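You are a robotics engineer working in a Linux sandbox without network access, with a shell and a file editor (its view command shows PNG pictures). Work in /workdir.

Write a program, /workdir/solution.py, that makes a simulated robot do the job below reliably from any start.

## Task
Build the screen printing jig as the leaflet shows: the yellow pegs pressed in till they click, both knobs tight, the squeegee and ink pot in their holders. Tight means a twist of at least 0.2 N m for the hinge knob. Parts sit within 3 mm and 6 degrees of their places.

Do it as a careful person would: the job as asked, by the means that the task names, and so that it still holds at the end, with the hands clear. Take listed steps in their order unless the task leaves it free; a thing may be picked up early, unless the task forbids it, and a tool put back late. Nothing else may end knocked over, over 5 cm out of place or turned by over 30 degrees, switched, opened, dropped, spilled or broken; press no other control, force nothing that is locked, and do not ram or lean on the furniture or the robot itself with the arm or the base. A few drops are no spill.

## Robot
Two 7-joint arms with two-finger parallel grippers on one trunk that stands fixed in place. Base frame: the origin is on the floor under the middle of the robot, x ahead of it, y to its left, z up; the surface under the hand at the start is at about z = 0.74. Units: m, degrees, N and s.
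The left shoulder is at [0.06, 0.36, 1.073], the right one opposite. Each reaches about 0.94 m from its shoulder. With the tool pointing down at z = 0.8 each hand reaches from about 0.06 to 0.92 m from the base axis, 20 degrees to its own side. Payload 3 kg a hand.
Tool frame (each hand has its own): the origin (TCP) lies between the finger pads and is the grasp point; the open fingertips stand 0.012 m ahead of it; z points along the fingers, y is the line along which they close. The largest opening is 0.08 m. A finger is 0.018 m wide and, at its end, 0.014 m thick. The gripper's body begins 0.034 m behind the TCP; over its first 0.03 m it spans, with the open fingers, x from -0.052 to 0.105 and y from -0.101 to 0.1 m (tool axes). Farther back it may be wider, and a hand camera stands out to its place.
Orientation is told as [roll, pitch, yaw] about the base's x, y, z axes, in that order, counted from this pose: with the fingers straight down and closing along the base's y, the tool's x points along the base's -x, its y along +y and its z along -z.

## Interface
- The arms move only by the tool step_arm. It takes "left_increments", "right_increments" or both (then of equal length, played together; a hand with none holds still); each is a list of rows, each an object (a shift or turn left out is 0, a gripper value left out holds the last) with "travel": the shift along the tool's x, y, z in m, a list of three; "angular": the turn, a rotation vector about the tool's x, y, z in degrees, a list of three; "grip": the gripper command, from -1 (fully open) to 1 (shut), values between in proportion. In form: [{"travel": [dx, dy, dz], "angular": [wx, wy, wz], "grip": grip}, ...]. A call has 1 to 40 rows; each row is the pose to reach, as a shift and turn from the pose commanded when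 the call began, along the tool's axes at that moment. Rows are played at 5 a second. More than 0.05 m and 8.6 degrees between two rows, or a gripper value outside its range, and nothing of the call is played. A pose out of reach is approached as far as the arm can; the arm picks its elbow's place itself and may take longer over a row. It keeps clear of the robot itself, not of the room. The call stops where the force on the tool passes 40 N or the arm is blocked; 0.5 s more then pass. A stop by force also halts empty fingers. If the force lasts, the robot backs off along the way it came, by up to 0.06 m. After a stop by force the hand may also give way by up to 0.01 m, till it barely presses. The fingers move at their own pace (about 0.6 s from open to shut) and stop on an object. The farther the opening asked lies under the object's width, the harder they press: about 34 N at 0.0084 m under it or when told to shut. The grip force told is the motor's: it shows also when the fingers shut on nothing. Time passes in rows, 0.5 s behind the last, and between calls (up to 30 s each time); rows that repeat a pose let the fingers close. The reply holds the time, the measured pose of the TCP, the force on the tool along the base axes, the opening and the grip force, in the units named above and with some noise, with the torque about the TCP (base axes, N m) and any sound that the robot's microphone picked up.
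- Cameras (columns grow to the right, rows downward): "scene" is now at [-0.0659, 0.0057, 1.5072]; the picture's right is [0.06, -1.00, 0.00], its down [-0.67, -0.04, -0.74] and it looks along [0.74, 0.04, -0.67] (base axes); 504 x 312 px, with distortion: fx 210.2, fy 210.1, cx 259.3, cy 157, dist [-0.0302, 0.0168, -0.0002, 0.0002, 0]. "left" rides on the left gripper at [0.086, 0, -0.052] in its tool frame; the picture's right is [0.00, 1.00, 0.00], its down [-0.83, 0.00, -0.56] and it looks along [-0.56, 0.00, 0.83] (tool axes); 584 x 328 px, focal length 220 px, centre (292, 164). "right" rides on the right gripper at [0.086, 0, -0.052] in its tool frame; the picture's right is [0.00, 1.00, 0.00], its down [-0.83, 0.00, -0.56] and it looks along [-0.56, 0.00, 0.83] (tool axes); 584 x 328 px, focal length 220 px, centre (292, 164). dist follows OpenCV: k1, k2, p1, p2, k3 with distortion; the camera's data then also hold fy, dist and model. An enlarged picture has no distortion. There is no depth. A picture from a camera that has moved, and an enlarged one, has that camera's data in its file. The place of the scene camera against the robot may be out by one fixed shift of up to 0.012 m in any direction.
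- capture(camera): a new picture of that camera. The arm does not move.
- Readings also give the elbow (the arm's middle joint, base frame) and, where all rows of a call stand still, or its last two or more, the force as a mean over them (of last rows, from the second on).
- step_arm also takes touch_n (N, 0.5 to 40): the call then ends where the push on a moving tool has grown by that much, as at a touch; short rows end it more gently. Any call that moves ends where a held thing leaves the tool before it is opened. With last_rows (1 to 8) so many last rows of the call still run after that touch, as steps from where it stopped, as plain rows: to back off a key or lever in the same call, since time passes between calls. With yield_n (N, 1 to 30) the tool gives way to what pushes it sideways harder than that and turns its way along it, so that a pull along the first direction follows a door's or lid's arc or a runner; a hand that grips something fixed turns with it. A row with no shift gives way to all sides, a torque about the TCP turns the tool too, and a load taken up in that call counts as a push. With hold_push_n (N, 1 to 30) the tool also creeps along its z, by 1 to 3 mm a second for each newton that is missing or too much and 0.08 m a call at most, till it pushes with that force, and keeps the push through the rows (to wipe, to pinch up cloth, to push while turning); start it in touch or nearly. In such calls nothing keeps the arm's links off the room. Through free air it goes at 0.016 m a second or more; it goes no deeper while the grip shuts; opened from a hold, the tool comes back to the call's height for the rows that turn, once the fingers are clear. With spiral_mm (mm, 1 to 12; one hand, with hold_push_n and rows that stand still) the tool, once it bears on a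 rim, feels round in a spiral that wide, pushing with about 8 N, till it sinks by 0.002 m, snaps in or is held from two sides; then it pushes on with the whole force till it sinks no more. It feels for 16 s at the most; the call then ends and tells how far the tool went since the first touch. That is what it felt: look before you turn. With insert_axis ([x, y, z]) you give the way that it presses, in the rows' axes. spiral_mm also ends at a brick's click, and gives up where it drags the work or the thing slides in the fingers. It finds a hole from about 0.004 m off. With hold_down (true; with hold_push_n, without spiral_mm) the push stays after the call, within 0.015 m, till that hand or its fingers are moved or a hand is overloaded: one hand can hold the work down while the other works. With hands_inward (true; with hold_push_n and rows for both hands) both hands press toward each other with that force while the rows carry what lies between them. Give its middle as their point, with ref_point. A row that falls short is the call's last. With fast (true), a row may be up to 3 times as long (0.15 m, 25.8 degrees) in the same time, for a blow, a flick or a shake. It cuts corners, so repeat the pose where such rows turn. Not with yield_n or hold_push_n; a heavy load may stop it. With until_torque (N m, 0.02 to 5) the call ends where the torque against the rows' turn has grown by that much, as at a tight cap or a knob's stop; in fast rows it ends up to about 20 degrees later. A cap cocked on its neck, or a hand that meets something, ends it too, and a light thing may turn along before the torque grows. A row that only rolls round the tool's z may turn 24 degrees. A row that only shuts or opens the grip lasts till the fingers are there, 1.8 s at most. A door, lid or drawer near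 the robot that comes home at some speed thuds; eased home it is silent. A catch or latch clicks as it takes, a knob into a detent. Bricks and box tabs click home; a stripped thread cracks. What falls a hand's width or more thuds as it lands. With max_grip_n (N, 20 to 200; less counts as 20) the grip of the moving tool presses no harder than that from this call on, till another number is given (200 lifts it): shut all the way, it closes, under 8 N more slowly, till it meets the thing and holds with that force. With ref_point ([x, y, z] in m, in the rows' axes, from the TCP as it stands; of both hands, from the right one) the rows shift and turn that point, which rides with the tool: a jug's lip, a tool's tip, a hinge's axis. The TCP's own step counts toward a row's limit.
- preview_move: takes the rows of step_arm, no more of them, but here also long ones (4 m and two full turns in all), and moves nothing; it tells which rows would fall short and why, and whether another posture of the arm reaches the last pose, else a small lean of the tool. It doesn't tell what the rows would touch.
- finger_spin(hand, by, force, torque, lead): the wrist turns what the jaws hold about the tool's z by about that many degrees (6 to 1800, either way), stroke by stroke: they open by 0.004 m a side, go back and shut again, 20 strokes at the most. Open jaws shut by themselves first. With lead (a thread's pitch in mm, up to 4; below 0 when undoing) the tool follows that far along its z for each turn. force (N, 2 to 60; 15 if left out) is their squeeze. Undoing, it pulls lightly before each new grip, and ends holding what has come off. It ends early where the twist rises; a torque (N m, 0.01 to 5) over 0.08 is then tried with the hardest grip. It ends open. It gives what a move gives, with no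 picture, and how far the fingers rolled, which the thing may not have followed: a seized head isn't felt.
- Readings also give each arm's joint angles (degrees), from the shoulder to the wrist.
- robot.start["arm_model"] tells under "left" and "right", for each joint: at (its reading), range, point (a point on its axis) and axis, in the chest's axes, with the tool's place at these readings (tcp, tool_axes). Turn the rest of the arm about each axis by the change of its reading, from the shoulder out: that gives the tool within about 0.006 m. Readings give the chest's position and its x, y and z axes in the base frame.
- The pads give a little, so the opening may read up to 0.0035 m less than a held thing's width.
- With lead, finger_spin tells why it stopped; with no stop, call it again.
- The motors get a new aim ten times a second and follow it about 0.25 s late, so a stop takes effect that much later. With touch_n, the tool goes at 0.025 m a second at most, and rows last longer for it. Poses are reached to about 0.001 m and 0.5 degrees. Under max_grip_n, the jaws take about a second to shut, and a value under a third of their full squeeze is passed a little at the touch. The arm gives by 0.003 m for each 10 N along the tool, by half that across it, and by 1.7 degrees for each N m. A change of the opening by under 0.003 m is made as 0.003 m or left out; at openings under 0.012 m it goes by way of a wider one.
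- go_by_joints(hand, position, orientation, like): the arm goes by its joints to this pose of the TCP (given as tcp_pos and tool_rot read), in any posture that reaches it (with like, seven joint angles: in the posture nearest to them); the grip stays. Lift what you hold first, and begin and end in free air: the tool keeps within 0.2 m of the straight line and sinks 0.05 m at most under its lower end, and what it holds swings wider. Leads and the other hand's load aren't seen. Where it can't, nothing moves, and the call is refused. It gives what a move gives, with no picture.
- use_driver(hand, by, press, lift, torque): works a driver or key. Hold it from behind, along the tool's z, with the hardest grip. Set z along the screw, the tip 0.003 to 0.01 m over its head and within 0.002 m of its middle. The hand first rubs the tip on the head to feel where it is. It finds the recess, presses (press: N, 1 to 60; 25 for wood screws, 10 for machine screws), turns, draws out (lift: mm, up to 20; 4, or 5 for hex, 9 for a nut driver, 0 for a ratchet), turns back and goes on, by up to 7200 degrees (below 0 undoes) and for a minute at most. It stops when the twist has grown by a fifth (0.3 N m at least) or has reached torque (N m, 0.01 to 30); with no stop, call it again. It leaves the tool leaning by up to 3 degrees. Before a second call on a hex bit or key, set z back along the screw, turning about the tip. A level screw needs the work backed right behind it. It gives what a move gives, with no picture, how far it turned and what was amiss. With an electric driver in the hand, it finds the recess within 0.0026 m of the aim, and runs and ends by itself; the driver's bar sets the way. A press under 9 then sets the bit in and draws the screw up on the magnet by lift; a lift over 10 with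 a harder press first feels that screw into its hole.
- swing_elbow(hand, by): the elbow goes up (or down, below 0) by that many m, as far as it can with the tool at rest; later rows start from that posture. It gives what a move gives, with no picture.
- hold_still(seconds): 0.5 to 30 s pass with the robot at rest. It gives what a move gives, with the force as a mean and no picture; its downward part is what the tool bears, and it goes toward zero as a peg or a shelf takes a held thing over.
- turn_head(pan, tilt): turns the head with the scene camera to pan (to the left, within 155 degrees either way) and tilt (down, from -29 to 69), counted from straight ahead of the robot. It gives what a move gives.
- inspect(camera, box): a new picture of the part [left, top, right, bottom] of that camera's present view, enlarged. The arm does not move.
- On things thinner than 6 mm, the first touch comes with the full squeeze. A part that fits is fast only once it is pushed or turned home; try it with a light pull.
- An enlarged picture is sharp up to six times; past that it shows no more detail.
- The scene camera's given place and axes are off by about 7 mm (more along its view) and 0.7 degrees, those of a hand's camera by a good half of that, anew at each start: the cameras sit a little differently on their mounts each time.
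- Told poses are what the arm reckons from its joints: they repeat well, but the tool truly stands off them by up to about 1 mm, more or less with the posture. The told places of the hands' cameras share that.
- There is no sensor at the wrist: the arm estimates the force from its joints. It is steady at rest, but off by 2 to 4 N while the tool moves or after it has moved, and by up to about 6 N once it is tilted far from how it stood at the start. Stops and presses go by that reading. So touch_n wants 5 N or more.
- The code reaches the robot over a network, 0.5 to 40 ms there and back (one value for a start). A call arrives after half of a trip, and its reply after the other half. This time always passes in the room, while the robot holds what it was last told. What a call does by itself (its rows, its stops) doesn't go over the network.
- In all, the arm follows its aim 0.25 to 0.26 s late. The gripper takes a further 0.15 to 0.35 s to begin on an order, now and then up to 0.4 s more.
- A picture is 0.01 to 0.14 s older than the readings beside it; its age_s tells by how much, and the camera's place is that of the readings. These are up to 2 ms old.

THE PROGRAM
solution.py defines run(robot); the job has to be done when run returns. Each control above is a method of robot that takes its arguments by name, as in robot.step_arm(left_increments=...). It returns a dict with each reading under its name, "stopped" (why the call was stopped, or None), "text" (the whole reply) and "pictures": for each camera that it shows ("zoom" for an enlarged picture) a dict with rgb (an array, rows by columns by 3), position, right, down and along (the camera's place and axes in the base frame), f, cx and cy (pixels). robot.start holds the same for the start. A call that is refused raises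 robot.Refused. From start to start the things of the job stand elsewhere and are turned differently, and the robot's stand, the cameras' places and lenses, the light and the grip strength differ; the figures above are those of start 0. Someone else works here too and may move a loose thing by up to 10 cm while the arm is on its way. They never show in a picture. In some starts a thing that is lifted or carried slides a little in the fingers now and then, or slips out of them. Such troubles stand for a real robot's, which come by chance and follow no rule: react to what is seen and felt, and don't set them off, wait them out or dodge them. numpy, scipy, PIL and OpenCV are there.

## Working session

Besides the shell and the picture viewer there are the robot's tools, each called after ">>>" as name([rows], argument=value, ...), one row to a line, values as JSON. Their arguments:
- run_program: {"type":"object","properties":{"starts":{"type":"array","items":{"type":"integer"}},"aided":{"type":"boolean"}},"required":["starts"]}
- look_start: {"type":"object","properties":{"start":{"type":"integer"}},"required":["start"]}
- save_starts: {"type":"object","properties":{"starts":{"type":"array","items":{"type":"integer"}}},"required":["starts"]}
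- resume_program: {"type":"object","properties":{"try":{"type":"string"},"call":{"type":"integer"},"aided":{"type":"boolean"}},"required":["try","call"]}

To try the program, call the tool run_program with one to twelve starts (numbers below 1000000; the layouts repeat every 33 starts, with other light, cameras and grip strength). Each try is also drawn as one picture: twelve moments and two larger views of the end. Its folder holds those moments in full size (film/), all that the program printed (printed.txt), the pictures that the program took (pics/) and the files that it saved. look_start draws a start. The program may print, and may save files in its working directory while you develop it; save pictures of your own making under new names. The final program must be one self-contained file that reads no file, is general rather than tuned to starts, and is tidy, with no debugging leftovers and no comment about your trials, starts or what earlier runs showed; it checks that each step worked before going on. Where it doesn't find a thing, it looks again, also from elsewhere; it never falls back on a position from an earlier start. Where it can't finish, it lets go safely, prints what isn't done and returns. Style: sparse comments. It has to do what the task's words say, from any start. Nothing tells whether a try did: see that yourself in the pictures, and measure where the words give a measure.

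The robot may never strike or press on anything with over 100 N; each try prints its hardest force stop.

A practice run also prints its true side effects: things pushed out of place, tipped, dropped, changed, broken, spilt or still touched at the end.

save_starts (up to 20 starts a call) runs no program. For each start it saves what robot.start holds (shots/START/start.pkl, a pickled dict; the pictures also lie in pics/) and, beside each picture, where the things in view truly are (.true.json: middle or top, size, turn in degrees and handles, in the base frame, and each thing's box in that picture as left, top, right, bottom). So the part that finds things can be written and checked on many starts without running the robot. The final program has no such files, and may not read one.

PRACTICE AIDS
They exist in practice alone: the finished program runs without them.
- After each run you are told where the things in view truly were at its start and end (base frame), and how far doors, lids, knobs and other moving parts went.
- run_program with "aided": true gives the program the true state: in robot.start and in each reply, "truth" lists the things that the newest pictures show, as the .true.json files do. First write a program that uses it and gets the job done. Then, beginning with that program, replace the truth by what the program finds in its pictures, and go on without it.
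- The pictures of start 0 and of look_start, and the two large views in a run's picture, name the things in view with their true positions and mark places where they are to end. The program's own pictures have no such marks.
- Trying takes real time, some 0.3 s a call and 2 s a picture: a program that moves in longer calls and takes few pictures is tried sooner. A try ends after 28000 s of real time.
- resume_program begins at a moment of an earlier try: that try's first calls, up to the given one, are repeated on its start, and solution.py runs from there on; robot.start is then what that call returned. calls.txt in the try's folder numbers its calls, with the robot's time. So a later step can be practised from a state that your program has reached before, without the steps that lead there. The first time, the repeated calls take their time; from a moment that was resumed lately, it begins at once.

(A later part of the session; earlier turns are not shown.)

>>> run_program(starts=[20,21,22,23,24,25,26], aided=false)

```text
start 20: the program ran to its end; ended at 1408 s after 619 calls; force stops 0; side effects: none; picture: runs/023_start20/film.png
truly, at the start (base frame, m): printing jig base middle [0.732, -0.1, 0.771], turned -90.0 degrees; screen bumper middle [0.72, -0.429, 0.764], turned -88.0 degrees; tag platen middle [0.784, -0.471, 0.755], turned 9.0 degrees; hinge shim middle [0.627, 0.31, 0.76], turned -90.0 degrees; hinge block middle [0.627, 0.257, 0.759], turned -90.0 degrees; keeper plate middle [0.627, 0.204, 0.759], turned -90.0 degrees; hinge shim middle [0.649, -0.512, 0.752], turned 53.0 degrees; hinge block middle [0.624, -0.395, 0.759], turned -88.0 degrees; keeper plate middle [0.622, -0.342, 0.759], turned -88.0 degrees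; tag screen middle [0.818, 0.195, 0.756], turned -170.0 degrees; tag squeegee middle [0.854, -0.338, 0.775], turned 127.0 degrees; sealed ink pot middle [0.644, 0.068, 0.77], turned -129.0 degrees; register peg middle [0.66, -0.267, 0.755], turned 177.0 degrees; register peg middle [0.669, -0.426, 0.755], turned 79.0 degrees; register peg middle [0.762, -0.364, 0.755], turned -103.0 degrees; hinge knob middle [0.641, 0.156, 0.757], turned -21.0 degrees
truly, at the end (base frame, m): printing jig base middle [0.728, -0.099, 0.771], turned -89.0 degrees; screen bumper middle [0.62, -0.101, 0.759], turned -134.0 degrees; tag platen middle [0.706, -0.1, 0.762], turned 91.0 degrees; hinge shim middle [0.802, -0.014, 0.759], turned -89.0 degrees; hinge block middle [0.802, -0.013, 0.774], turned -89.0 degrees; keeper plate middle [0.803, -0.014, 0.788], turned 90.0 degrees; hinge shim middle [0.804, -0.184, 0.759], turned 90.0 degrees; hinge block middle [0.804, -0.184, 0.774], turned -89.0 degrees; keeper plate middle [0.803, -0.184, 0.788], turned -89.0 degrees; tag screen middle [0.712, -0.1, 0.78], turned -90.0 degrees; tag squeegee middle [0.832, -0.098, 0.784], turned 91.0 degrees; sealed ink pot middle [0.649, -0.19, 0.777], turned -153.0 degrees; register peg middle [0.745, -0.063, 0.758], turned -88.0 degrees; register peg middle [0.639, -0.1, 0.758], turned 36.0 degrees; hinge knob middle [0.824, -0.013, 0.8], turned -52.0 degrees; hinge knob middle [0.826, -0.183, 0.8], turned -105.0 degrees
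Setback: the base is not where it was.
The jig is built.

start 21: the program ran to its end; ended at 1321 s after 573 calls; force stops 0; side effects: none; picture: runs/023_start21/film.png
truly, at the start (base frame, m): printing jig base middle [0.782, 0.05, 0.771], turned -90.0 degrees; screen bumper middle [0.777, -0.294, 0.764], turned -88.0 degrees; tag platen middle [0.831, -0.363, 0.755], turned -3.0 degrees; hinge shim middle [0.698, 0.443, 0.758], turned 89.0 degrees; hinge block middle [0.704, 0.302, 0.759], turned 81.0 degrees; keeper plate middle [0.677, 0.354, 0.759], turned -90.0 degrees; hinge shim middle [0.759, -0.385, 0.752], turned -21.0 degrees; hinge block middle [0.679, -0.294, 0.759], turned 27.0 degrees; keeper plate middle [0.679, -0.207, 0.759], turned -88.0 degrees; tag screen middle [0.868, 0.343, 0.756], turned -167.0 degrees; tag squeegee middle [0.854, -0.261, 0.775], turned -15.0 degrees; sealed ink pot middle [0.705, 0.209, 0.77], turned -85.0 degrees; register peg middle [0.773, -0.144, 0.763], turned -88.0 degrees; register peg middle [0.736, -0.269, 0.755], turned 175.0 degrees; register peg middle [0.775, -0.244, 0.763], turned -88.0 degrees; hinge knob middle [0.722, 0.488, 0.757], turned -77.0 degrees
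truly, at the end (base frame, m): printing jig base middle [0.777, 0.044, 0.771], turned -93.0 degrees; screen bumper middle [0.669, 0.049, 0.759], turned -120.0 degrees; hinge shim middle [0.857, 0.125, 0.759], turned 87.0 degrees; hinge block middle [0.856, 0.125, 0.774], turned 87.0 degrees; keeper plate middle [0.856, 0.125, 0.788], turned -93.0 degrees; hinge shim middle [0.848, -0.044, 0.759], turned -93.0 degrees; hinge block middle [0.848, -0.045, 0.774], turned -93.0 degrees; keeper plate middle [0.848, -0.045, 0.788], turned -93.0 degrees; tag screen middle [0.76, 0.046, 0.78], turned -93.0 degrees; tag squeegee middle [0.882, 0.039, 0.784], turned -93.0 degrees; sealed ink pot middle [0.693, -0.043, 0.777], turned -112.0 degrees; register peg middle [0.716, 0.083, 0.758], turned -93.0 degrees; hinge knob middle [0.878, 0.124, 0.8], turned -137.0 degrees; hinge knob middle [0.87, -0.045, 0.8], turned -133.0 degrees; small yellow t-shirt middle [0.747, 0.658, 0.775], its own corners (two of the hem, then the upper outer ends) [[0.669, 0.651, 0.745], [0.741, 0.661, 0.745], [0.798, 0.557, 0.745], [0.693, 0.733, 0.745]], the middle of its top edge [0.832, 0.633, 0.749], 21% lying open
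The jig is built.

start 22: the program ran to its end; ended at 1363 s after 611 calls; force stops 0; side effects: none; picture: runs/023_start22/film.png
truly, at the start (base frame, m): printing jig base middle [0.782, -0.1, 0.771], turned -90.0 degrees; screen bumper middle [0.786, -0.471, 0.761], turned 89.0 degrees; tag platen middle [0.905, -0.484, 0.755], turned -61.0 degrees; hinge shim middle [0.699, 0.328, 0.758], turned -106.0 degrees; hinge block middle [0.677, 0.257, 0.759], turned -90.0 degrees; keeper plate middle [0.677, 0.204, 0.759], turned -90.0 degrees; hinge shim middle [0.697, -0.432, 0.758], turned 62.0 degrees; hinge block middle [0.673, -0.512, 0.759], turned -122.0 degrees; keeper plate middle [0.752, -0.53, 0.751], turned -13.0 degrees; tag screen middle [0.863, 0.212, 0.756], turned 7.0 degrees; tag squeegee middle [0.866, -0.271, 0.775], turned -149.0 degrees; sealed ink pot middle [0.721, 0.058, 0.77], turned -5.0 degrees; register peg middle [0.7, -0.269, 0.755], turned 102.0 degrees; register peg middle [0.737, -0.31, 0.755], turned 154.0 degrees; register peg middle [0.74, -0.361, 0.755], turned -25.0 degrees; hinge knob middle [0.712, 0.153, 0.757], turned 155.0 degrees
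truly, at the end (base frame, m): printing jig base middle [0.778, -0.098, 0.771], turned -88.0 degrees; screen bumper middle [0.67, -0.101, 0.759], turned 3.0 degrees; tag platen middle [0.755, -0.098, 0.762], turned -89.0 degrees; hinge shim middle [0.85, -0.011, 0.759], turned 91.0 degrees; hinge block middle [0.851, -0.01, 0.774], turned -88.0 degrees; keeper plate middle [0.85, -0.011, 0.788], turned -88.0 degrees; hinge shim middle [0.855, -0.181, 0.759], turned -89.0 degrees; hinge block middle [0.855, -0.181, 0.774], turned -89.0 degrees; keeper plate middle [0.855, -0.181, 0.788], turned -88.0 degrees; tag screen middle [0.761, -0.101, 0.78], turned -88.0 degrees; tag squeegee middle [0.882, -0.095, 0.784], turned -88.0 degrees; sealed ink pot middle [0.7, -0.191, 0.777], turned -27.0 degrees; register peg middle [0.714, -0.063, 0.758], turned -103.0 degrees; register peg middle [0.689, -0.101, 0.759], turned -109.0 degrees; hinge knob middle [0.872, -0.01, 0.8], turned 163.0 degrees; hinge knob middle [0.877, -0.18, 0.8], turned 108.0 degrees
The jig is built.

start 23: the program ran to its end; ended at 679 s after 378 calls; force stops 0; side effects: none; picture: runs/023_start23/film.png
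truly, at the start (base frame, m): printing jig base middle [0.782, -0.05, 0.771], turned -90.0 degrees; screen bumper middle [0.782, -0.414, 0.761], turned -3.0 degrees; tag platen middle [0.85, -0.409, 0.755], turned 179.0 degrees; hinge shim middle [0.671, 0.345, 0.76], turned -89.0 degrees; hinge block middle [0.672, 0.292, 0.759], turned -89.0 degrees; keeper plate middle [0.672, 0.239, 0.759], turned -89.0 degrees; hinge shim middle [0.678, -0.36, 0.752], turned -69.0 degrees; hinge block middle [0.671, -0.475, 0.759], turned 129.0 degrees; keeper plate middle [0.677, -0.295, 0.759], turned -90.0 degrees; tag screen middle [0.846, 0.233, 0.756], turned -89.0 degrees; tag squeegee middle [0.925, -0.321, 0.775], turned -65.0 degrees; sealed ink pot middle [0.671, 0.112, 0.77], turned 22.0 degrees; register peg middle [0.699, -0.211, 0.755], turned 64.0 degrees; register peg middle [0.749, -0.434, 0.755], turned -68.0 degrees; register peg middle [0.741, -0.342, 0.755], turned -73.0 degrees; hinge knob middle [0.673, 0.18, 0.757], turned -89.0 degrees
truly, at the end (base frame, m): printing jig base middle [0.684, -0.054, 0.771], turned -90.0 degrees; screen bumper middle [0.577, -0.054, 0.759], turned 82.0 degrees; tag platen middle [0.899, -0.411, 0.755], turned 179.0 degrees; hinge shim middle [0.671, 0.345, 0.76], turned -89.0 degrees; hinge block middle [0.672, 0.292, 0.759], turned -89.0 degrees; keeper plate middle [0.672, 0.239, 0.759], turned -89.0 degrees; hinge shim middle [0.678, -0.36, 0.752], turned -69.0 degrees; hinge block middle [0.671, -0.475, 0.759], turned 129.0 degrees; keeper plate middle [0.677, -0.295, 0.759], turned -90.0 degrees; tag screen middle [0.846, 0.233, 0.756], turned -89.0 degrees; tag squeegee middle [0.925, -0.321, 0.775],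 turned -65.0 degrees; sealed ink pot middle [0.671, 0.112, 0.77], turned 22.0 degrees; register peg middle [0.701, -0.017, 0.758], turned -98.0 degrees; register peg middle [0.621, -0.017, 0.758], turned -147.0 degrees; register peg middle [0.596, -0.054, 0.758], turned -59.0 degrees; hinge knob middle [0.673, 0.18, 0.757], turned -89.0 degrees
Setback: the platen can't be grasped.
Setback: the platen can't be grasped.
Setback: the platen can't be grasped.
Setback: the platen can't be grasped.
Setback: the platen can't be grasped.
Setback: the platen can't be grasped.
Setback: the platen can't be grasped.
Setback: the platen can't be grasped.
Stopped: the platen can't be grasped.
Not done: 1 platen, 2 shim, 2 block, 1 screen, 2 keeper, 2 knob, 1 ink pot, 1 squeegee.

start 24: the program ran to its end; ended at 1346 s after 605 calls; force stops 0; side effects: none; picture: runs/023_start24/film.png
truly, at the start (base frame, m): printing jig base middle [0.756, -0.054, 0.771], turned -7.0 degrees; screen bumper middle [0.743, -0.31, 0.761], turned 175.0 degrees; tag platen middle [0.847, -0.485, 0.755], turned 83.0 degrees; hinge shim middle [0.627, 0.36, 0.76], turned -90.0 degrees; hinge block middle [0.627, 0.307, 0.759], turned -90.0 degrees; keeper plate middle [0.627, 0.254, 0.759], turned -90.0 degrees; hinge shim middle [0.627, -0.401, 0.76], turned -90.0 degrees; hinge block middle [0.627, -0.348, 0.759], turned -90.0 degrees; keeper plate middle [0.627, -0.295, 0.759], turned -90.0 degrees; tag screen middle [0.801, 0.245, 0.756], turned -90.0 degrees; tag squeegee middle [0.876, -0.332, 0.775], turned 27.0 degrees; sealed ink pot middle [0.722, 0.376, 0.77], turned 55.0 degrees; register peg middle [0.689, -0.21, 0.755], turned 14.0 degrees; register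 peg middle [0.69, -0.418, 0.755], turned 107.0 degrees; register peg middle [0.747, -0.345, 0.755], turned -118.0 degrees; hinge knob middle [0.671, 0.168, 0.757], turned -120.0 degrees
truly, at the end (base frame, m): printing jig base middle [0.747, -0.044, 0.771], turned 2.0 degrees; screen bumper middle [0.752, -0.152, 0.759], turned -138.0 degrees; hinge shim middle [0.66, 0.027, 0.759], turned -178.0 degrees; hinge block middle [0.659, 0.027, 0.774], turned -178.0 degrees; keeper plate middle [0.659, 0.027, 0.788], turned -177.0 degrees; hinge shim middle [0.829, 0.034, 0.759], turned 2.0 degrees; hinge block middle [0.829, 0.035, 0.774], turned 3.0 degrees; keeper plate middle [0.829, 0.034, 0.788], turned 3.0 degrees; tag screen middle [0.747, -0.06, 0.78], turned 3.0 degrees; tag squeegee middle [0.742, 0.06, 0.784], turned 2.0 degrees; sealed ink pot middle [0.841, -0.121, 0.777], turned -32.0 degrees; register peg middle [0.71, -0.029, 0.758], turned -90.0 degrees; hinge knob middle [0.828, 0.056, 0.8], turned -137.0 degrees; hinge knob middle [0.658, 0.049, 0.8], turned 122.0 degrees; small yellow t-shirt middle [0.697, 0.558, 0.775], its own corners (two of the hem, then the upper outer ends) [[0.619, 0.551, 0.745], [0.691, 0.561, 0.745], [0.748, 0.457, 0.745], [0.643, 0.633, 0.745]], the middle of its top edge [0.782, 0.533, 0.749], 21% lying open; jig fittings board middle [0.742, -0.345, 0.755], turned -90.0 degrees
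The jig is built.

start 25: the program ran to its end; ended at 1498 s after 692 calls; force stops 0; side effects: none; picture: runs/023_start25/film.png
truly, at the start (base frame, m): printing jig base middle [0.732, 0.05, 0.771], turned -90.0 degrees; screen bumper middle [0.773, -0.266, 0.761], turned 67.0 degrees; tag platen middle [0.855, -0.379, 0.755], turned 146.0 degrees; hinge shim middle [0.622, 0.455, 0.756], turned -17.0 degrees; hinge block middle [0.632, 0.398, 0.759], turned -87.0 degrees; keeper plate middle [0.656, 0.345, 0.759], turned -116.0 degrees; hinge shim middle [0.702, -0.379, 0.752], turned -77.0 degrees; hinge block middle [0.622, -0.385, 0.759], turned -24.0 degrees; keeper plate middle [0.633, -0.188, 0.759], turned 118.0 degrees; tag screen middle [0.809, 0.347, 0.756], turned -87.0 degrees; tag squeegee middle [0.87, -0.244, 0.775], turned 85.0 degrees; sealed ink pot middle [0.642, 0.226, 0.77], turned -87.0 degrees; register peg middle [0.761, -0.126, 0.755], turned 49.0 degrees; register peg middle [0.657, -0.254, 0.755], turned 41.0 degrees; register peg middle [0.768, -0.221, 0.755], turned 161.0 degrees; hinge knob middle [0.676, 0.481, 0.757], turned 17.0 degrees
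truly, at the end (base frame, m): printing jig base middle [0.726, 0.045, 0.771], turned -92.0 degrees; tag platen middle [0.703, 0.046, 0.762], turned 88.0 degrees; hinge shim middle [0.803, 0.128, 0.759], turned -92.0 degrees; hinge block middle [0.804, 0.128, 0.774], turned -92.0 degrees; keeper plate middle [0.803, 0.128, 0.788], turned -91.0 degrees; hinge shim middle [0.798, -0.042, 0.759], turned -92.0 degrees; hinge block middle [0.798, -0.042, 0.774], turned -92.0 degrees; keeper plate middle [0.798, -0.042, 0.788], turned 88.0 degrees; tag screen middle [0.709, 0.044, 0.78], turned -92.0 degrees; tag squeegee middle [0.83, 0.043, 0.784], turned 88.0 degrees; sealed ink pot middle [0.642, -0.042, 0.777], turned -117.0 degrees; register peg middle [0.637, 0.048, 0.758], turned 155.0 degrees; register peg middle [0.664, 0.084, 0.758], turned -94.0 degrees; hinge knob middle [0.825, 0.127, 0.8], turned -44.0 degrees; hinge knob middle [0.82, -0.043, 0.8], turned -47.0 degrees; small yellow t-shirt middle [0.697, 0.658, 0.775], its own corners (two of the hem, then the upper outer ends) [[0.619, 0.651, 0.745], [0.691, 0.661, 0.745], [0.748, 0.557, 0.745], [0.643, 0.733, 0.745]], the middle of its top edge [0.782, 0.633, 0.749], 21% lying open
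Setback: the peg is not where it was.
Setback: the peg has gone from its place.
Setback: the shim can't be grasped.
Setback: the shim can't be grasped.
The jig is built.

start 26: the program ran to its end; ended at 1539 s after 717 calls; force stops 0; side effects: none; picture: runs/023_start26/film.png
truly, at the start (base frame, m): printing jig base middle [0.782, -0.05, 0.771], turned -90.0 degrees; screen bumper middle [0.82, -0.385, 0.761], turned 126.0 degrees; tag platen middle [0.835, -0.45, 0.755], turned -105.0 degrees; hinge shim middle [0.682, 0.362, 0.76], turned -94.0 degrees; hinge block middle [0.678, 0.309, 0.759], turned -94.0 degrees; keeper plate middle [0.715, 0.263, 0.757], turned -82.0 degrees; hinge shim middle [0.677, -0.401, 0.76], turned -90.0 degrees; hinge block middle [0.677, -0.348, 0.759], turned -90.0 degrees; keeper plate middle [0.677, -0.295, 0.759], turned -90.0 degrees; tag screen middle [0.859, 0.24, 0.756], turned 177.0 degrees; tag squeegee middle [0.893, -0.356, 0.757], turned -156.0 degrees; sealed ink pot middle [0.7, 0.193, 0.77], turned -141.0 degrees; register peg middle [0.698, -0.463, 0.755], turned -161.0 degrees; register peg middle [0.732, -0.389, 0.755], turned -106.0 degrees; register peg middle [0.815, -0.309, 0.755], turned -113.0 degrees; hinge knob middle [0.766, 0.108, 0.757], turned -165.0 degrees
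truly, at the end (base frame, m): printing jig base middle [0.681, -0.054, 0.771], turned -89.0 degrees; screen bumper middle [0.573, -0.055, 0.759], turned 77.0 degrees; tag platen middle [0.659, -0.054, 0.762], turned -89.0 degrees; hinge shim middle [0.755, 0.032, 0.759], turned -89.0 degrees; hinge block middle [0.755, 0.033, 0.774], turned -89.0 degrees; keeper plate middle [0.754, 0.033, 0.788], turned -89.0 degrees; hinge shim middle [0.757, -0.137, 0.759], turned -89.0 degrees; hinge block middle [0.757, -0.137, 0.774], turned -89.0 degrees; keeper plate middle [0.757, -0.137, 0.788], turned -89.0 degrees; tag screen middle [0.665, -0.055, 0.78], turned -89.0 degrees; tag squeegee middle [0.893, -0.356, 0.757], turned -156.0 degrees; sealed ink pot middle [0.602, -0.146, 0.777], turned -159.0 degrees; register peg middle [0.592, -0.055, 0.758], turned 94.0 degrees; register peg middle [0.617, -0.018, 0.759], turned -51.0 degrees; hinge knob middle [0.776, 0.033, 0.8], turned 167.0 degrees; hinge knob middle [0.779, -0.137, 0.8], turned -178.0 degrees
Setback: the peg slipped out.
Setback: the block is not where it was.
Setback: the block has gone from its place.
Setback: the screen slipped out.
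Setback: the squeegee can't be grasped.
Setback: the squeegee can't be grasped.
Setback: the squeegee can't be grasped.
Setback: the squeegee can't be grasped.
Setback: the squeegee can't be grasped.
Setback: the squeegee can't be grasped.
Setback: the squeegee can't be grasped.
Setback: the squeegee can't be grasped.
Stopped: the squeegee can't be grasped.
Not done: 1 squeegee.
```

```bash
cd /workdir; ls runs/023_start23 runs/023_start23/film; cat dev/rp.py; cat dev/trace.py
```

```text
runs/023_start23:
calls.txt
film
film.png
pics
printed.txt
solution.py

runs/023_start23/film:
00_0s.png
01_19s.png
02_49s.png
03_79s.png
04_133s.png
05_171s.png
06_214s.png
07_279s.png
08_350s.png
09_455s.png
10_567s.png
11_679s.png
"""Offline access to a finished run: job snapshots and the views it took."""
import sys,time,pickle,glob,json,re,os
from PIL import Image
for f in sorted(glob.glob('src/*.py')): exec(compile(open(f).read(),f,'exec'))
np.set_printoptions(precision=2,suppress=True,linewidth=200); cv2.setNumThreads(1)
_ALL={k:v for k,v in globals().items() if isinstance(v,Kind)}; _ALL.update({'T'+k:v for k,v in TRAYS.items()})
_ALL.update({f'S{k.name}{i}':s for k,ss in STEPS.items() for i,s in enumerate(ss)})
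def _rich(o,link):
    if o[0]=='@': return link if o[1]=='LINK' else _ALL[o[1]]
    if o[0]=='#':
        x=object.__new__(globals()[o[1]]); x.__dict__.update({k:_rich(v,link) for k,v in o[2].items()}); x.__dict__.setdefault('tries',0); return x
    if o[0]=='D': return {_rich(k,link):_rich(v,link) for k,v in o[1]}
    if o[0]=='L': return {'list':list,'tuple':tuple,'set':set}[o[1]](_rich(v,link) for v in o[2])
    return o[1]
class R0:
    start={}
def job(run,n):
    ns=sorted(int(x[:-4]) for x in os.listdir(f'runs/{run}/st')); n=max(x for x in ns if x<=n)
    j=object.__new__(Job); link=Link(R0); d,state=pickle.load(open(f'runs/{run}/st/{n}.pkl','rb')); link.state=state
    j.__dict__.update(_rich(d,link)); return j
def _index(run):
    pics=sorted(glob.glob(f'runs/{run}/pics/*_zoom.json'),key=lambda f:int(os.path.basename(f).split('_')[0])); out={}; st={}; k=0
    for l in open(f'runs/{run}/log.txt'):
        m=re.match(r'  \[(\d+)\] inspect (\w+)',l)
        if m: out[int(m[1])]=(pics[k],m[2],st.get(m[2][0])); k+=1; continue
        m=re.match(r'  \[(\d+)\] t\S+ ([lr]) .*?\[([^\]]*)\] \[([^\]]*)\] F .*? w([\d.]+) g',l)
        if m: st[m[2]]=(np.array(m[3].split(),float)/1000,np.array(m[4].split(),float),float(m[5])/1000)
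    return out
def view(run,j,*calls):
    idx=_index(run); tiles=[]
    for c in calls:
        f,side,(p,rot,w)=idx[c]; d=json.load(open(f)); d['rgb']=np.array(Image.open(f[:-4]+'png').convert('RGB')); tiles.append(d)
    j.link.state.update({side+'_tcp_pos':p,side+'_tool_rot':rot,side+'_grip_width':w})
    return View([tiles] if len(tiles)==1 else [tiles[:2],tiles[2:]],j.arms[side=='left'])
def draw(v,things,s=1.0,others=()):
    im=cv2.resize(v.rgb,None,fx=s,fy=s,interpolation=cv2.INTER_CUBIC)
    for t in things:
        S=Sighting(v,t.kind,t.pose,others)
        for q in v.project(t.pose@S.points): cv2.circle(im,(int((q[0]+.5)*s*16-8),int((q[1]+.5)*s*16-8)),14,(255,0,255),-1,cv2.LINE_AA,4)
        for q in v.project(t.pose@S.spots): cv2.circle(im,(int((q[0]+.5)*s*16-8),int((q[1]+.5)*s*16-8)),24,(255,255,0),-1,cv2.LINE_AA,4)
    return im
def sheet(ims,nc,out='/tmp/m.jpg'):
    h=max(i.shape[0] for i in ims); w=max(i.shape[1] for i in ims)
    M=np.zeros((h*-(-len(ims)//nc),w*nc,3),np.uint8)
    for k,i in enumerate(ims): M[k//nc*h:k//nc*h+i.shape[0],k%nc*w:k%nc*w+i.shape[1]]=i
    Image.fromarray(M).save(out)
def D(x): return f'{x.kind.name}{x.middle*1000} y{heading(x.pose.R[:,0]):.1f} t{angle(x.pose.R[:,2],Z):.1f} s{x.score:.2f} ev{x.evidence:.1f}'


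# ---- dev tracing
import os as _os, pickle as _pk, time as _time, resource as _res
cv2.setNumThreads(1)
_ev=open('ev.txt','w'); _os.makedirs('ov',exist_ok=True); _os.makedirs('st',exist_ok=True)
_J=[None]; _depth=[0]; _last=[None]
_NAMES={'screen bumper':BUMPER,'register peg':PEG,'hinge shim':SHIM,'keeper plate':KEEPER,'hinge block':BLOCK,'tag platen':PLATEN,'hinge knob':KNOB,'sealed ink pot':POT,'tag screen':SCREEN,'tag squeegee':SQUEEGEE,'printing jig base':BASE}
def _n(): return _J[0].link.robot.n if _J[0] else 0
def EV(*x):
    t=_J[0].link.state['time_s'] if _J[0] else 0
    print(f'{_n()} t{t:.0f}'+' '*_depth[0],*x,file=_ev,flush=True); LOG('##',*x)
def _v(v,k=1,d=1): return '['+' '.join(f'{x*k:.{d}f}' for x in v)+']'
def _err(t):
    T=_J[0].link.robot.truth if _J[0] else None
    c=[x for x in (T or []) if _NAMES.get(x['name']) is t.kind]
    if not c: return ''
    m=t.middle
    if t.kind is BASE: m=t.pose.p+(0,0,0.016)
    e=min([(m-x['centre']) for x in c],key=norm)
    return ' e'+_v(e,1000) if norm(e)<0.03 else ''
def _d(x):
    if isinstance(x,Arm): return x.side[0].upper()
    if isinstance(x,Kind): return x.name
    if isinstance(x,Thing): return f'{x.kind.name}{_v(x.middle,1000)} y{heading(x.pose.R[:,0 if x.pose.R[2,2]>.7 or x.kind.period else 2]):.1f} t{angle(x.pose.R[:,2],Z):.1f} s{x.score:.2f}'+_err(x)
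    if isinstance(x,Seat): return 'seat'+_v(x.pose.p,1000,0)
    if isinstance(x,Plan):
        if not x.route: return 'NOPLAN'
        T=x.place@x.grasp
        return f'{_d(x.arm)} {x.route} c{x.cost:.1f} w{x.width*1000:.0f} tilt{angle(T.R[:,2],-Z):.0f} at{_v(x.grasp.p,1000,0)} z{_v(x.grasp.R[:,2])}'
    if isinstance(x,Pose): return f'{_v(x.p,1000)} yaw{tool_yaw(x.R):.0f} tilt{angle(x.R[:,2],-Z):.0f}'
    if isinstance(x,View): return ''
    if isinstance(x,(list,tuple)): return ' '.join(_d(y) for y in x)
    if isinstance(x,np.ndarray): return _v(x,1000,0) if x.ndim==1 else ''
    if isinstance(x,float): return f'{x:.3f}'
    return '' if x is None else str(x)[:60]
def _overlay(name,views,things,crop=None):
    ims=[]
    for v in views:
        s=1.5 if v.size[0]<700 else 0.8
        im=cv2.resize(v.rgb,None,fx=s,fy=s,interpolation=cv2.INTER_CUBIC)
        for t in things:
            S=Sighting(v,t.kind,t.pose)
            for q in v.project(t.pose@S.points): cv2.circle(im,(int((q[0]+.5)*s*16-8),int((q[1]+.5)*s*16-8)),12,(255,0,255),-1,cv2.LINE_AA,4)
        ims.append(im)
    w=max(i.shape[1] for i in ims)
    cv2.imwrite(f'ov/{_n():04d}_{name}.jpg',np.vstack([np.pad(i,((0,0),(0,w-i.shape[1]),(0,0))) for i in ims])[...,::-1],[cv2.IMWRITE_JPEG_QUALITY,85])
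_refine=refine
def refine(views,*a,**k):
    t=_refine(views,*a,**k); _last[0]=(views,t); return t
def _wrap(cls,name,after=None,quiet=False):
    f=getattr(cls,name,None)
    if f is None: return
    def g(self,*a,**k):
        if isinstance(self,Bench): _J[0]=self
        if not quiet: EV('>',name,_d(self) if isinstance(self,Arm) else '',_d(a))
        _depth[0]+=1; t0=_time.process_time()
        try: r=f(self,*a,**k)
        except TROUBLES as e:
            _depth[0]-=1
            if not getattr(e,'seen',0):
                e.seen=1; LOG(_tb.format_exc()*(not isinstance(e,Setback))); EV('!',name,e,_d(_last[0][1]) if _last[0] else '')
                if _last[0]: _overlay('fail_'+name,_last[0][0],[_last[0][1]])
            raise
        finally: pass
        _depth[0]-=1; dt=_time.process_time()-t0
        note=after(self,a,r) if after else None
        if note is not None or quiet: EV('=',name,note if note is not None else _d(r),f'cpu{dt:.0f}'*(dt>3))
        return r
    setattr(cls,name,g)
def _fit(tag):
    def h(self,a,r):
        views,t=_last[0]; _overlay(tag,views,[t]); return _d(t)
    return h
def _hand(self,a,r):
    L=a[0].load; r=rate(a[1],L.kind,a[0].held.pose,*a[2:])
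    if r.score: _overlay('hand',a[1],[r])
    return (_d(r) if r.score else 'hidden')+' in '+_v(L.pose.p,1000)+_v(rotvec(L.pose.R))
def _base(self,a,r):
    t=rate(a[0],BASE,self.base.pose,self.jig()[1:]+self.loose+list(*a[1:])); _overlay('base',a[0],[t]); return _d(t)
def _stock(self,a,r): return '\n      '+'\n      '.join(_d(t) for t in self.loose if self.side_of(t)==a[0].side)
def _exam(self,a,r):
    if r: _overlay('exam',_last[0][0],[r])
    return _d(r)
def _cal(self,a,r): return _d(self.base)+' '+' '.join(_v(x.lens_error.p,1000)+_v(rotvec(x.lens_error.R),1,2) for x in self.arms)
def _ret(self,a,r): return _d(r)
_ALL={k:v for k,v in globals().items() if isinstance(v,Kind)}; _ALL.update({'T'+k:v for k,v in TRAYS.items()})
_ALL.update({f'S{k.name}{i}':s for k,ss in STEPS.items() for i,s in enumerate(ss)})
class _P(_pk.Pickler):
    def persistent_id(s,o):
        if isinstance(o,Link): return 'LINK'
        if isinstance(o,(Kind,Seat)): return next(k for k,v in _ALL.items() if v is o)
    def reducer_override(s,o):
        return NotImplemented
def _plain(o):
    if isinstance(o,Link): return ('@','LINK')
    if isinstance(o,(Kind,Seat)): return ('@',next(k for k,v in _ALL.items() if v is o))
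    if isinstance(o,(Pose,Thing,Load,Arm)): return ('#',type(o).__name__,{k:_plain(v) for k,v in o.__dict__.items()})
    if isinstance(o,dict): return ('D',[(_plain(k),_plain(v)) for k,v in o.items()])
    if isinstance(o,(list,tuple,set)): return ('L',type(o).__name__,[_plain(v) for v in o])
    return ('=',o)
def _rich(o,link):
    if o[0]=='@': return link if o[1]=='LINK' else _ALL[o[1]]
    if o[0]=='#':
        x=object.__new__(globals()[o[1]]); x.__dict__.update({k:_rich(v,link) for k,v in o[2].items()}); return x
    if o[0]=='D': return {_rich(k,link):_rich(v,link) for k,v in o[1]}
    if o[0]=='L': return {'list':list,'tuple':tuple,'set':set}[o[1]](_rich(v,link) for v in o[2])
    return o[1]
def _snap(job):
    _pk.dump((_plain(job.__dict__),{k:v for k,v in job.link.state.items() if k not in('pictures','truth')}),open(f'st/{_n()}.pkl','wb'))
def _restore(robot,path):
    job=object.__new__(Job); link=Link(robot); d,state=_pk.load(open(path,'rb')); link.state={**state,**link.state}
    job.__dict__.update(_rich(d,link)); _J[0]=job; robot.n=int(_os.path.basename(path)[:-4]); return job
def _snapping(name):
    f=getattr(Job,name,None)
    if f is None: return
    def g(self,*a,**k):
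        _J[0]=self; _snap(self); EV('SNAP',name,_d(a),f'mem{_res.getrusage(0).ru_maxrss//1024}'); return f(self,*a,**k)
    setattr(Job,name,g)
for _name,_after,_q in (('find_base',_cal,0),('feel_base',_ret,1),('stock_up',_stock,0),('examine',_exam,1),('search',None,0),('follow_base',_base,1),
        ('look_in_hand',_hand,1),('pick',None,0),('grip',lambda s,a,r:f'w{a[0].width*1000:.1f} '+_d(_last[0][1]),1),('hand_over',None,0),('set_down',None,0),('line_up',_ret,1),
        ('insert',lambda s,a,r:f'{r} off'+_v(a[0].pose.p-a[2].p,1000),1),('sits',lambda s,a,r:f'{r} '+_fit('sits')(s,a,r),1),('recover',None,0),('make_room',None,0),('roll',None,0),('push',None,0),('put_aside',None,0),('tighten',None,0),('meeting',_ret,1),
        ('draw_base_near',None,0),('put_base_back',None,0),('press_home',None,0),('check',None,0)):
    _wrap(Job,_name,_after,_q)
_wrap(Arm,'press',lambda s,a,r:_d(a)+' '+_d(r),1)
_wrap(Arm,'grope',lambda s,a,r:_d(r),1)
for _name in ('work_on','draw_base_near','put_base_back'): _snapping(_name)
_wrap(Job,'prepare',None,0)
```

```bash
cd /workdir && cat src/40_plan.py
```

```text
# ---------------------------------------------------------------- planning

class Relief:
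    """The height of everything on the table, a cell to the millimetre."""

    CORNER, CELLS = np.array([0.3, -0.85]), np.array([950, 1700])

    def __init__(self, things, table, mishaps):
        self.mishaps = mishaps  # tool poses at which a pinch has failed
        hulls = [thing.pose @ hull for thing in things for hull in thing.kind.shape.hulls()]
        self.maps = {0: np.full(self.CELLS, table, np.float32)}
        for hull in sorted(hulls, key=lambda points: points[:, 2].max()):
            outline = cv2.convexHull(np.int32(np.round((hull[:, :2] - self.CORNER) / MM)[:, ::-1]))
            cv2.fillConvexPoly(self.maps[0], outline, hull[:, 2].max())

    def height(self, points, margin=0):
        """The height of the highest thing within a margin (mm) of each point."""
        if margin not in self.maps:
            self.maps[margin] = cv2.dilate(self.maps[0], cv2.getStructuringElement(cv2.MORPH_ELLIPSE, (2 * margin + 1,) * 2))
        i, j = (np.clip(np.int32((points[..., k] - self.CORNER[k]) / MM + 0.5), 0, self.CELLS[k] - 1) for k in (0, 1))
        return self.maps[margin][i, j]

    def clearance(self, poses, points, margin):
        """For each pose, how far the points that ride with it stay above everything."""
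        chunks = (poses[i:i + 200] @ points for i in range(0, len(poses), 200))
        return np.concatenate([np.zeros(0), *((at[..., 2] - self.height(at, margin)).min(1) for at in chunks)])

    def headroom(self, tools, width, gap, least=-np.inf):
        """How much lower than each pose the hand could stand, with the fingers a gap off a width."""
        room, tight = np.full(len(tools), np.inf), finger_points(width, gap)
        for points, margin, spare in ((tight[:60], 2, 0), (BODY_POINTS, 6, 2.5 * MM), (tight, 2, 0)):
            fit = room > least
            room[fit] = np.minimum(room[fit], self.clearance(tools[fit], points, margin) - spare)
        return room

    def crowding(self, tools, width, gaps, drop=0.0):
        """The cost of the hand's standing at each pose, or up to a drop above it; infinite if it can't."""
        room = self.headroom(tools, width, gaps[0], -drop)
        cost = np.where(room > -drop, 0.4 * ramp(room, 3 * MM, 0) ** 2 + 0.3 * np.maximum(-room, 0) / MM + 0.5 * len(gaps), np.inf)
        tools, fit = tools.moved(np.outer(np.maximum(-room, 0), Z)), np.flatnonzero(room > -drop)
        for gap in gaps:
            fit = fit[self.clearance(tools[fit], finger_points(width, min(gap + 2 * MM, (WIDE_OPEN - width) / 2)), 3) > -0.1 * MM]
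            cost[fit] -= 0.5
        for failed in self.mishaps:
            cost += 1.5 * ramp(norm(tools.p - failed.p), 0.012, 0.002) * (np.abs(tools.R[:, :, 1] @ failed.R[:, 1]) > 0.95)
        return cost

    def opening(self, tool, width):
        """The widest useful opening for a pinch."""
        free = (gap for gap in (8 * MM, 6 * MM, 4.5 * MM)
                if self.clearance(stack([tool]), finger_points(width, gap), 3)[0] > -0.7 * MM)
        return min(width + 2 * next(free, 3 * MM), WIDE_OPEN)


class Lazy:
    """Costs that begin as lower bounds and are worked out exactly when they matter."""

    def __init__(self, bounds):
        self.cost = np.array(bounds, float)
        self.known = np.isinf(self.cost)

    def work_out(self, index):
        index = index[~self.known[index]]
        if len(index):
            self.cost[index], self.known[index] = self.exact(index), True


def ranked(*terms, limit=np.inf):
    """Indices and their summed costs, the cheapest first."""
    spent = np.zeros(len(terms[0].cost))
    while True:
        total = spent + sum(term.cost for term in terms)
        order = np.argsort(total)[:100]
        order = order[total[order] < limit]
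        if not len(order):
            return
        if all(term.known[order[0]] for term in terms):
            spent[order[0]] = np.inf
            yield order[0], total[order[0]]
            continue
        for term in terms:
            term.work_out(order)
            order = order[np.isfinite(term.cost[order])]


def cheapest(*terms, limit=np.inf):
    return next(ranked(*terms, limit=limit), (None, np.inf))


class Grasps(Lazy):
    """The tool poses, in a kind's frame, that pinch it; they cost the more, the worse they hold."""

    def __init__(self, kind):
        found = [entry for pinch in kind.pinches for entry in self.of_pinch(kind, *pinch)]
        p, R, self.widths, cost = (np.concatenate(column) for column in zip(*found))
        self.kind, self.poses = kind, Pose(p, R)
        super().__init__(cost)

    @staticmethod
    def of_pinch(kind, axis, middle, width, extra):
        width, shape, plane = width * MM, kind.shape, 1 - axis
        low, high = (corner * plane + middle * MM * axis for corner in (kind.corners.min(0), kind.corners.max(0)))
        patch = lattice(low + 0.3 * MM * plane, high - 0.3 * MM * plane, max(kind.radius / 30, MM))
        for face in (axis, -axis):
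            patch = patch[shape.holds(patch + (width / 2 - 0.4 * MM) * face, 0) & ~shape.holds(patch + (width / 2 + MM) * face, 0)]
        centre, half = (patch.max(0) + patch.min(0)) / 2, (np.ptp(patch, axis=0) / 2 + 7 * MM) * plane
        pitch = np.maximum(half / 9, 1.7 * MM)
        pads = centre + grid(*[d * np.arange(-(h // d), h // d + 1) for h, d in zip(half, pitch)])
        weight = np.array([-60, 0, 7]) * MM if kind is SCREEN else kind.core.mean(0)
        for roll in np.arange(0, 360, 7.5):
            z = turn(axis, roll) @ np.roll(axis, 1)
            x = np.cross(axis, z)
            dx, dz = ((patch @ v)[None] - (pads @ v)[:, None] for v in (x, z))
            covered = (np.abs(dx) < PAD_HALF) & (np.abs(dz) < PAD_HALF)
            share = covered / np.maximum(covered.sum(1, keepdims=True), 1)
            mx, mz = (share * dx).sum(1), (share * dz).sum(1)
            spread = np.sqrt((share * ((dx - mx[:, None]) ** 2 + (dz - mz[:, None]) ** 2)).sum(1))
            lever = pads + np.outer(mx, x) + np.outer(mz, z) - weight
            cost = (extra + 1.2 * ramp(spread / MM, 5, 1.5) ** 2 + 1.5 * ramp(np.abs(mz) / MM, 2, 8) ** 2
                    + 1.5 * ramp(np.abs(mx) / MM, 0, 9) ** 2 + (norm(lever * plane) / 0.03) ** 2 + (lever @ axis / 0.12) ** 2)
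            good = (spread > 1.5 * MM) & (np.maximum(np.abs(mx), np.abs(mz)) < 7 * MM) & (cost < 5)
            for flip in (1, -1):
                yield (pads[good] - PAD_MIDDLE * z, np.tile(np.c_[flip * x, flip * axis, z], (good.sum(), 1, 1)),
                       np.full(good.sum(), width), cost[good])

    def each_width(self, index, cost_of):
        cost = np.zeros(len(index))
        for width in np.unique(self.widths[index]):
            cost[self.widths[index] == width] = cost_of(self.widths[index] == width, width)
        return cost

    def exact(self, index):
        def cost_of(chosen, width):
            tools, shape = self.poses[index[chosen]], self.kind.shape
            touch = shape.holds(tools @ finger_points(width + 5 * MM, 0), 1.6 * MM).any(1)
            return np.where(touch | shape.holds(tools @ BODY_POINTS, 5 * MM).any(1), np.inf, 0)

        return self.cost[index] + self.each_width(index, cost_of)


grasps_of = lru_cache(maxsize=2)(Grasps)


class Access(Lazy):
    """What each grasp costs an arm at the best of several like poses of a part."""

    def __init__(self, arm, grasps, places, relief, gaps, drop=0.0):
        self.grasps, self.places, self.relief, self.gaps, self.drop = grasps, places, relief, gaps, drop
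        self.efforts = np.full((len(grasps.cost), len(places)), np.inf, np.float32)
        for k in range(len(places)):
            steep = np.flatnonzero(grasps.poses.R[:, :, 2] @ places.R[k, 2] < -0.65)
            tools = places[k] @ grasps.poses[steep]
            skew = np.abs(tools.R[:, 2, 1])
            self.efforts[steep, k] = np.where(skew < 0.5, arm.effort(tools) + 4 * skew ** 2, np.inf)
        super().__init__(self.efforts.min(1))

    def exact(self, index):
        rows, columns = np.nonzero(np.isfinite(self.efforts[index]))
        tools = self.places[columns] @ self.grasps.poses[index[rows]]
        self.efforts[index[rows], columns] += self.grasps.each_width(
            index[rows], lambda chosen, width: self.relief.crowding(tools[chosen], width, self.gaps, self.drop))
        return self.efforts[index].min(1)

    def place(self, index):
        return self.places[self.efforts[index].argmin()]


def hands_clash(others, width, own_width):
    """Which hands, at poses given in one hand's frame, come too near to that hand."""
    clash = np.zeros(len(others), bool)
    own, points = fingers(own_width, 3 * MM).shape, finger_points(width, 4 * MM)
    for shape, margin, cloud in ((own, 2.5, points[:60]), (own, 2.5, points), (BODY.shape, 4, points),
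                                 (own, 6, BODY_POINTS), (BODY.shape, 8, BODY_POINTS)):
        clash[~clash] = shape.holds(others[~clash] @ cloud, margin * MM).any(1)
    return clash


class Beside(Lazy):
    """What each grasp costs while another hand, at a pose in the part's frame, has the part."""

    def __init__(self, grasps, tool, own_width):
        self.grasps, self.back, self.own_width = grasps, tool.inv(), own_width
        between = angle(grasps.poses.R[:, :, 2], tool.R[:, 2])
        super().__init__(np.where(between > 85, 2 * ramp(between, 100, 180), np.inf))

    def exact(self, index):
        others = self.back @ self.grasps.poses[index]
        return self.cost[index] + self.grasps.each_width(
            index, lambda chosen, width: np.where(hands_clash(others[chosen], width, self.own_width), np.inf, 0))


GAPS_TO_TAKE, GAPS_TO_LEAVE = (3 * MM, 5 * MM), (2.5 * MM,)
HANDOVER_COST, DETOUR_COST = 1.5, 3.0


class Plan:
    """How an arm takes a part, and whether it then seats it, hands it over or sets it down elsewhere."""

    def __init__(self, cost=np.inf, route=None, arm=None, access=None, index=None):
        self.cost, self.route, self.arm = cost, route, arm
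        if np.isfinite(cost):
            self.place, self.grasp, self.width = access.place(index), access.grasps.poses[index], access.grasps.widths[index]


def like_poses(thing):
    """The poses that a thing can't be told from; a round one's begin with its y level."""
    pose = thing.pose
    if thing.kind.period == 0 and abs(pose.R[2, 2]) < 0.9:
        pose = pose @ flat(0, 0, 0, heading(pose.R[2]))
        return pose @ spins([0, 180])
    return pose @ thing.kind.likenesses


def plan_for(thing, arms, relief, placings=None, detour=True):
    """The cheapest way to get a thing to where the placings (an Access for each arm) lead, or else out of the way."""
    grasps, plans = grasps_of(thing.kind), [Plan()]
    takings = {arm: Access(arm, grasps, like_poses(thing), relief, GAPS_TO_TAKE) for arm in arms}

    def bar():
        return min(plan.cost for plan in plans)

    def offer(route, extra, arm, *terms):
        index, cost = cheapest(grasps, takings[arm], *terms, limit=bar() - extra)
        plans.append(Plan(cost + extra, route, arm, takings[arm], index))

    last = 0
    if placings:
        for arm in arms:
            offer("seat", 0, arm, placings[arm])
        for arm, taker in zip(arms, arms[::-1]):
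            first = cheapest(grasps, takings[arm])[1] + HANDOVER_COST
            for index, cost in islice(ranked(grasps, placings[taker], limit=bar() - first), 40):
                offer("hand over", cost + HANDOVER_COST, arm, Beside(grasps, grasps.poses[index], grasps.widths[index]))
        last = min(9, *(cheapest(grasps, placing)[1] for placing in placings.values())) + 3 * (thing.pose.R[2, 2] < 0.5)
    for arm in arms if detour else ():
        offer("set down", DETOUR_COST + last, arm)
    return min(plans, key=lambda plan: plan.cost)


def prospect(thing, arms, relief, placings):
    """How good a place is for a part: best if it can be taken straight on from there, worst if not at all."""
    plan = plan_for(thing, arms, relief, placings, False)
    if plan.route:
        return plan.cost
    around = thing.middle + np.vstack([circle(thing.kind.radius + gap, 24) for gap in (0.005, 0.015, 0.025)])
    hemmed = (relief.height(around) > thing.corners[:, 2].min() + 3 * MM).mean()
    return min(8 + plan_for(thing, arms, relief).cost, 30) + 10 * hemmed
```

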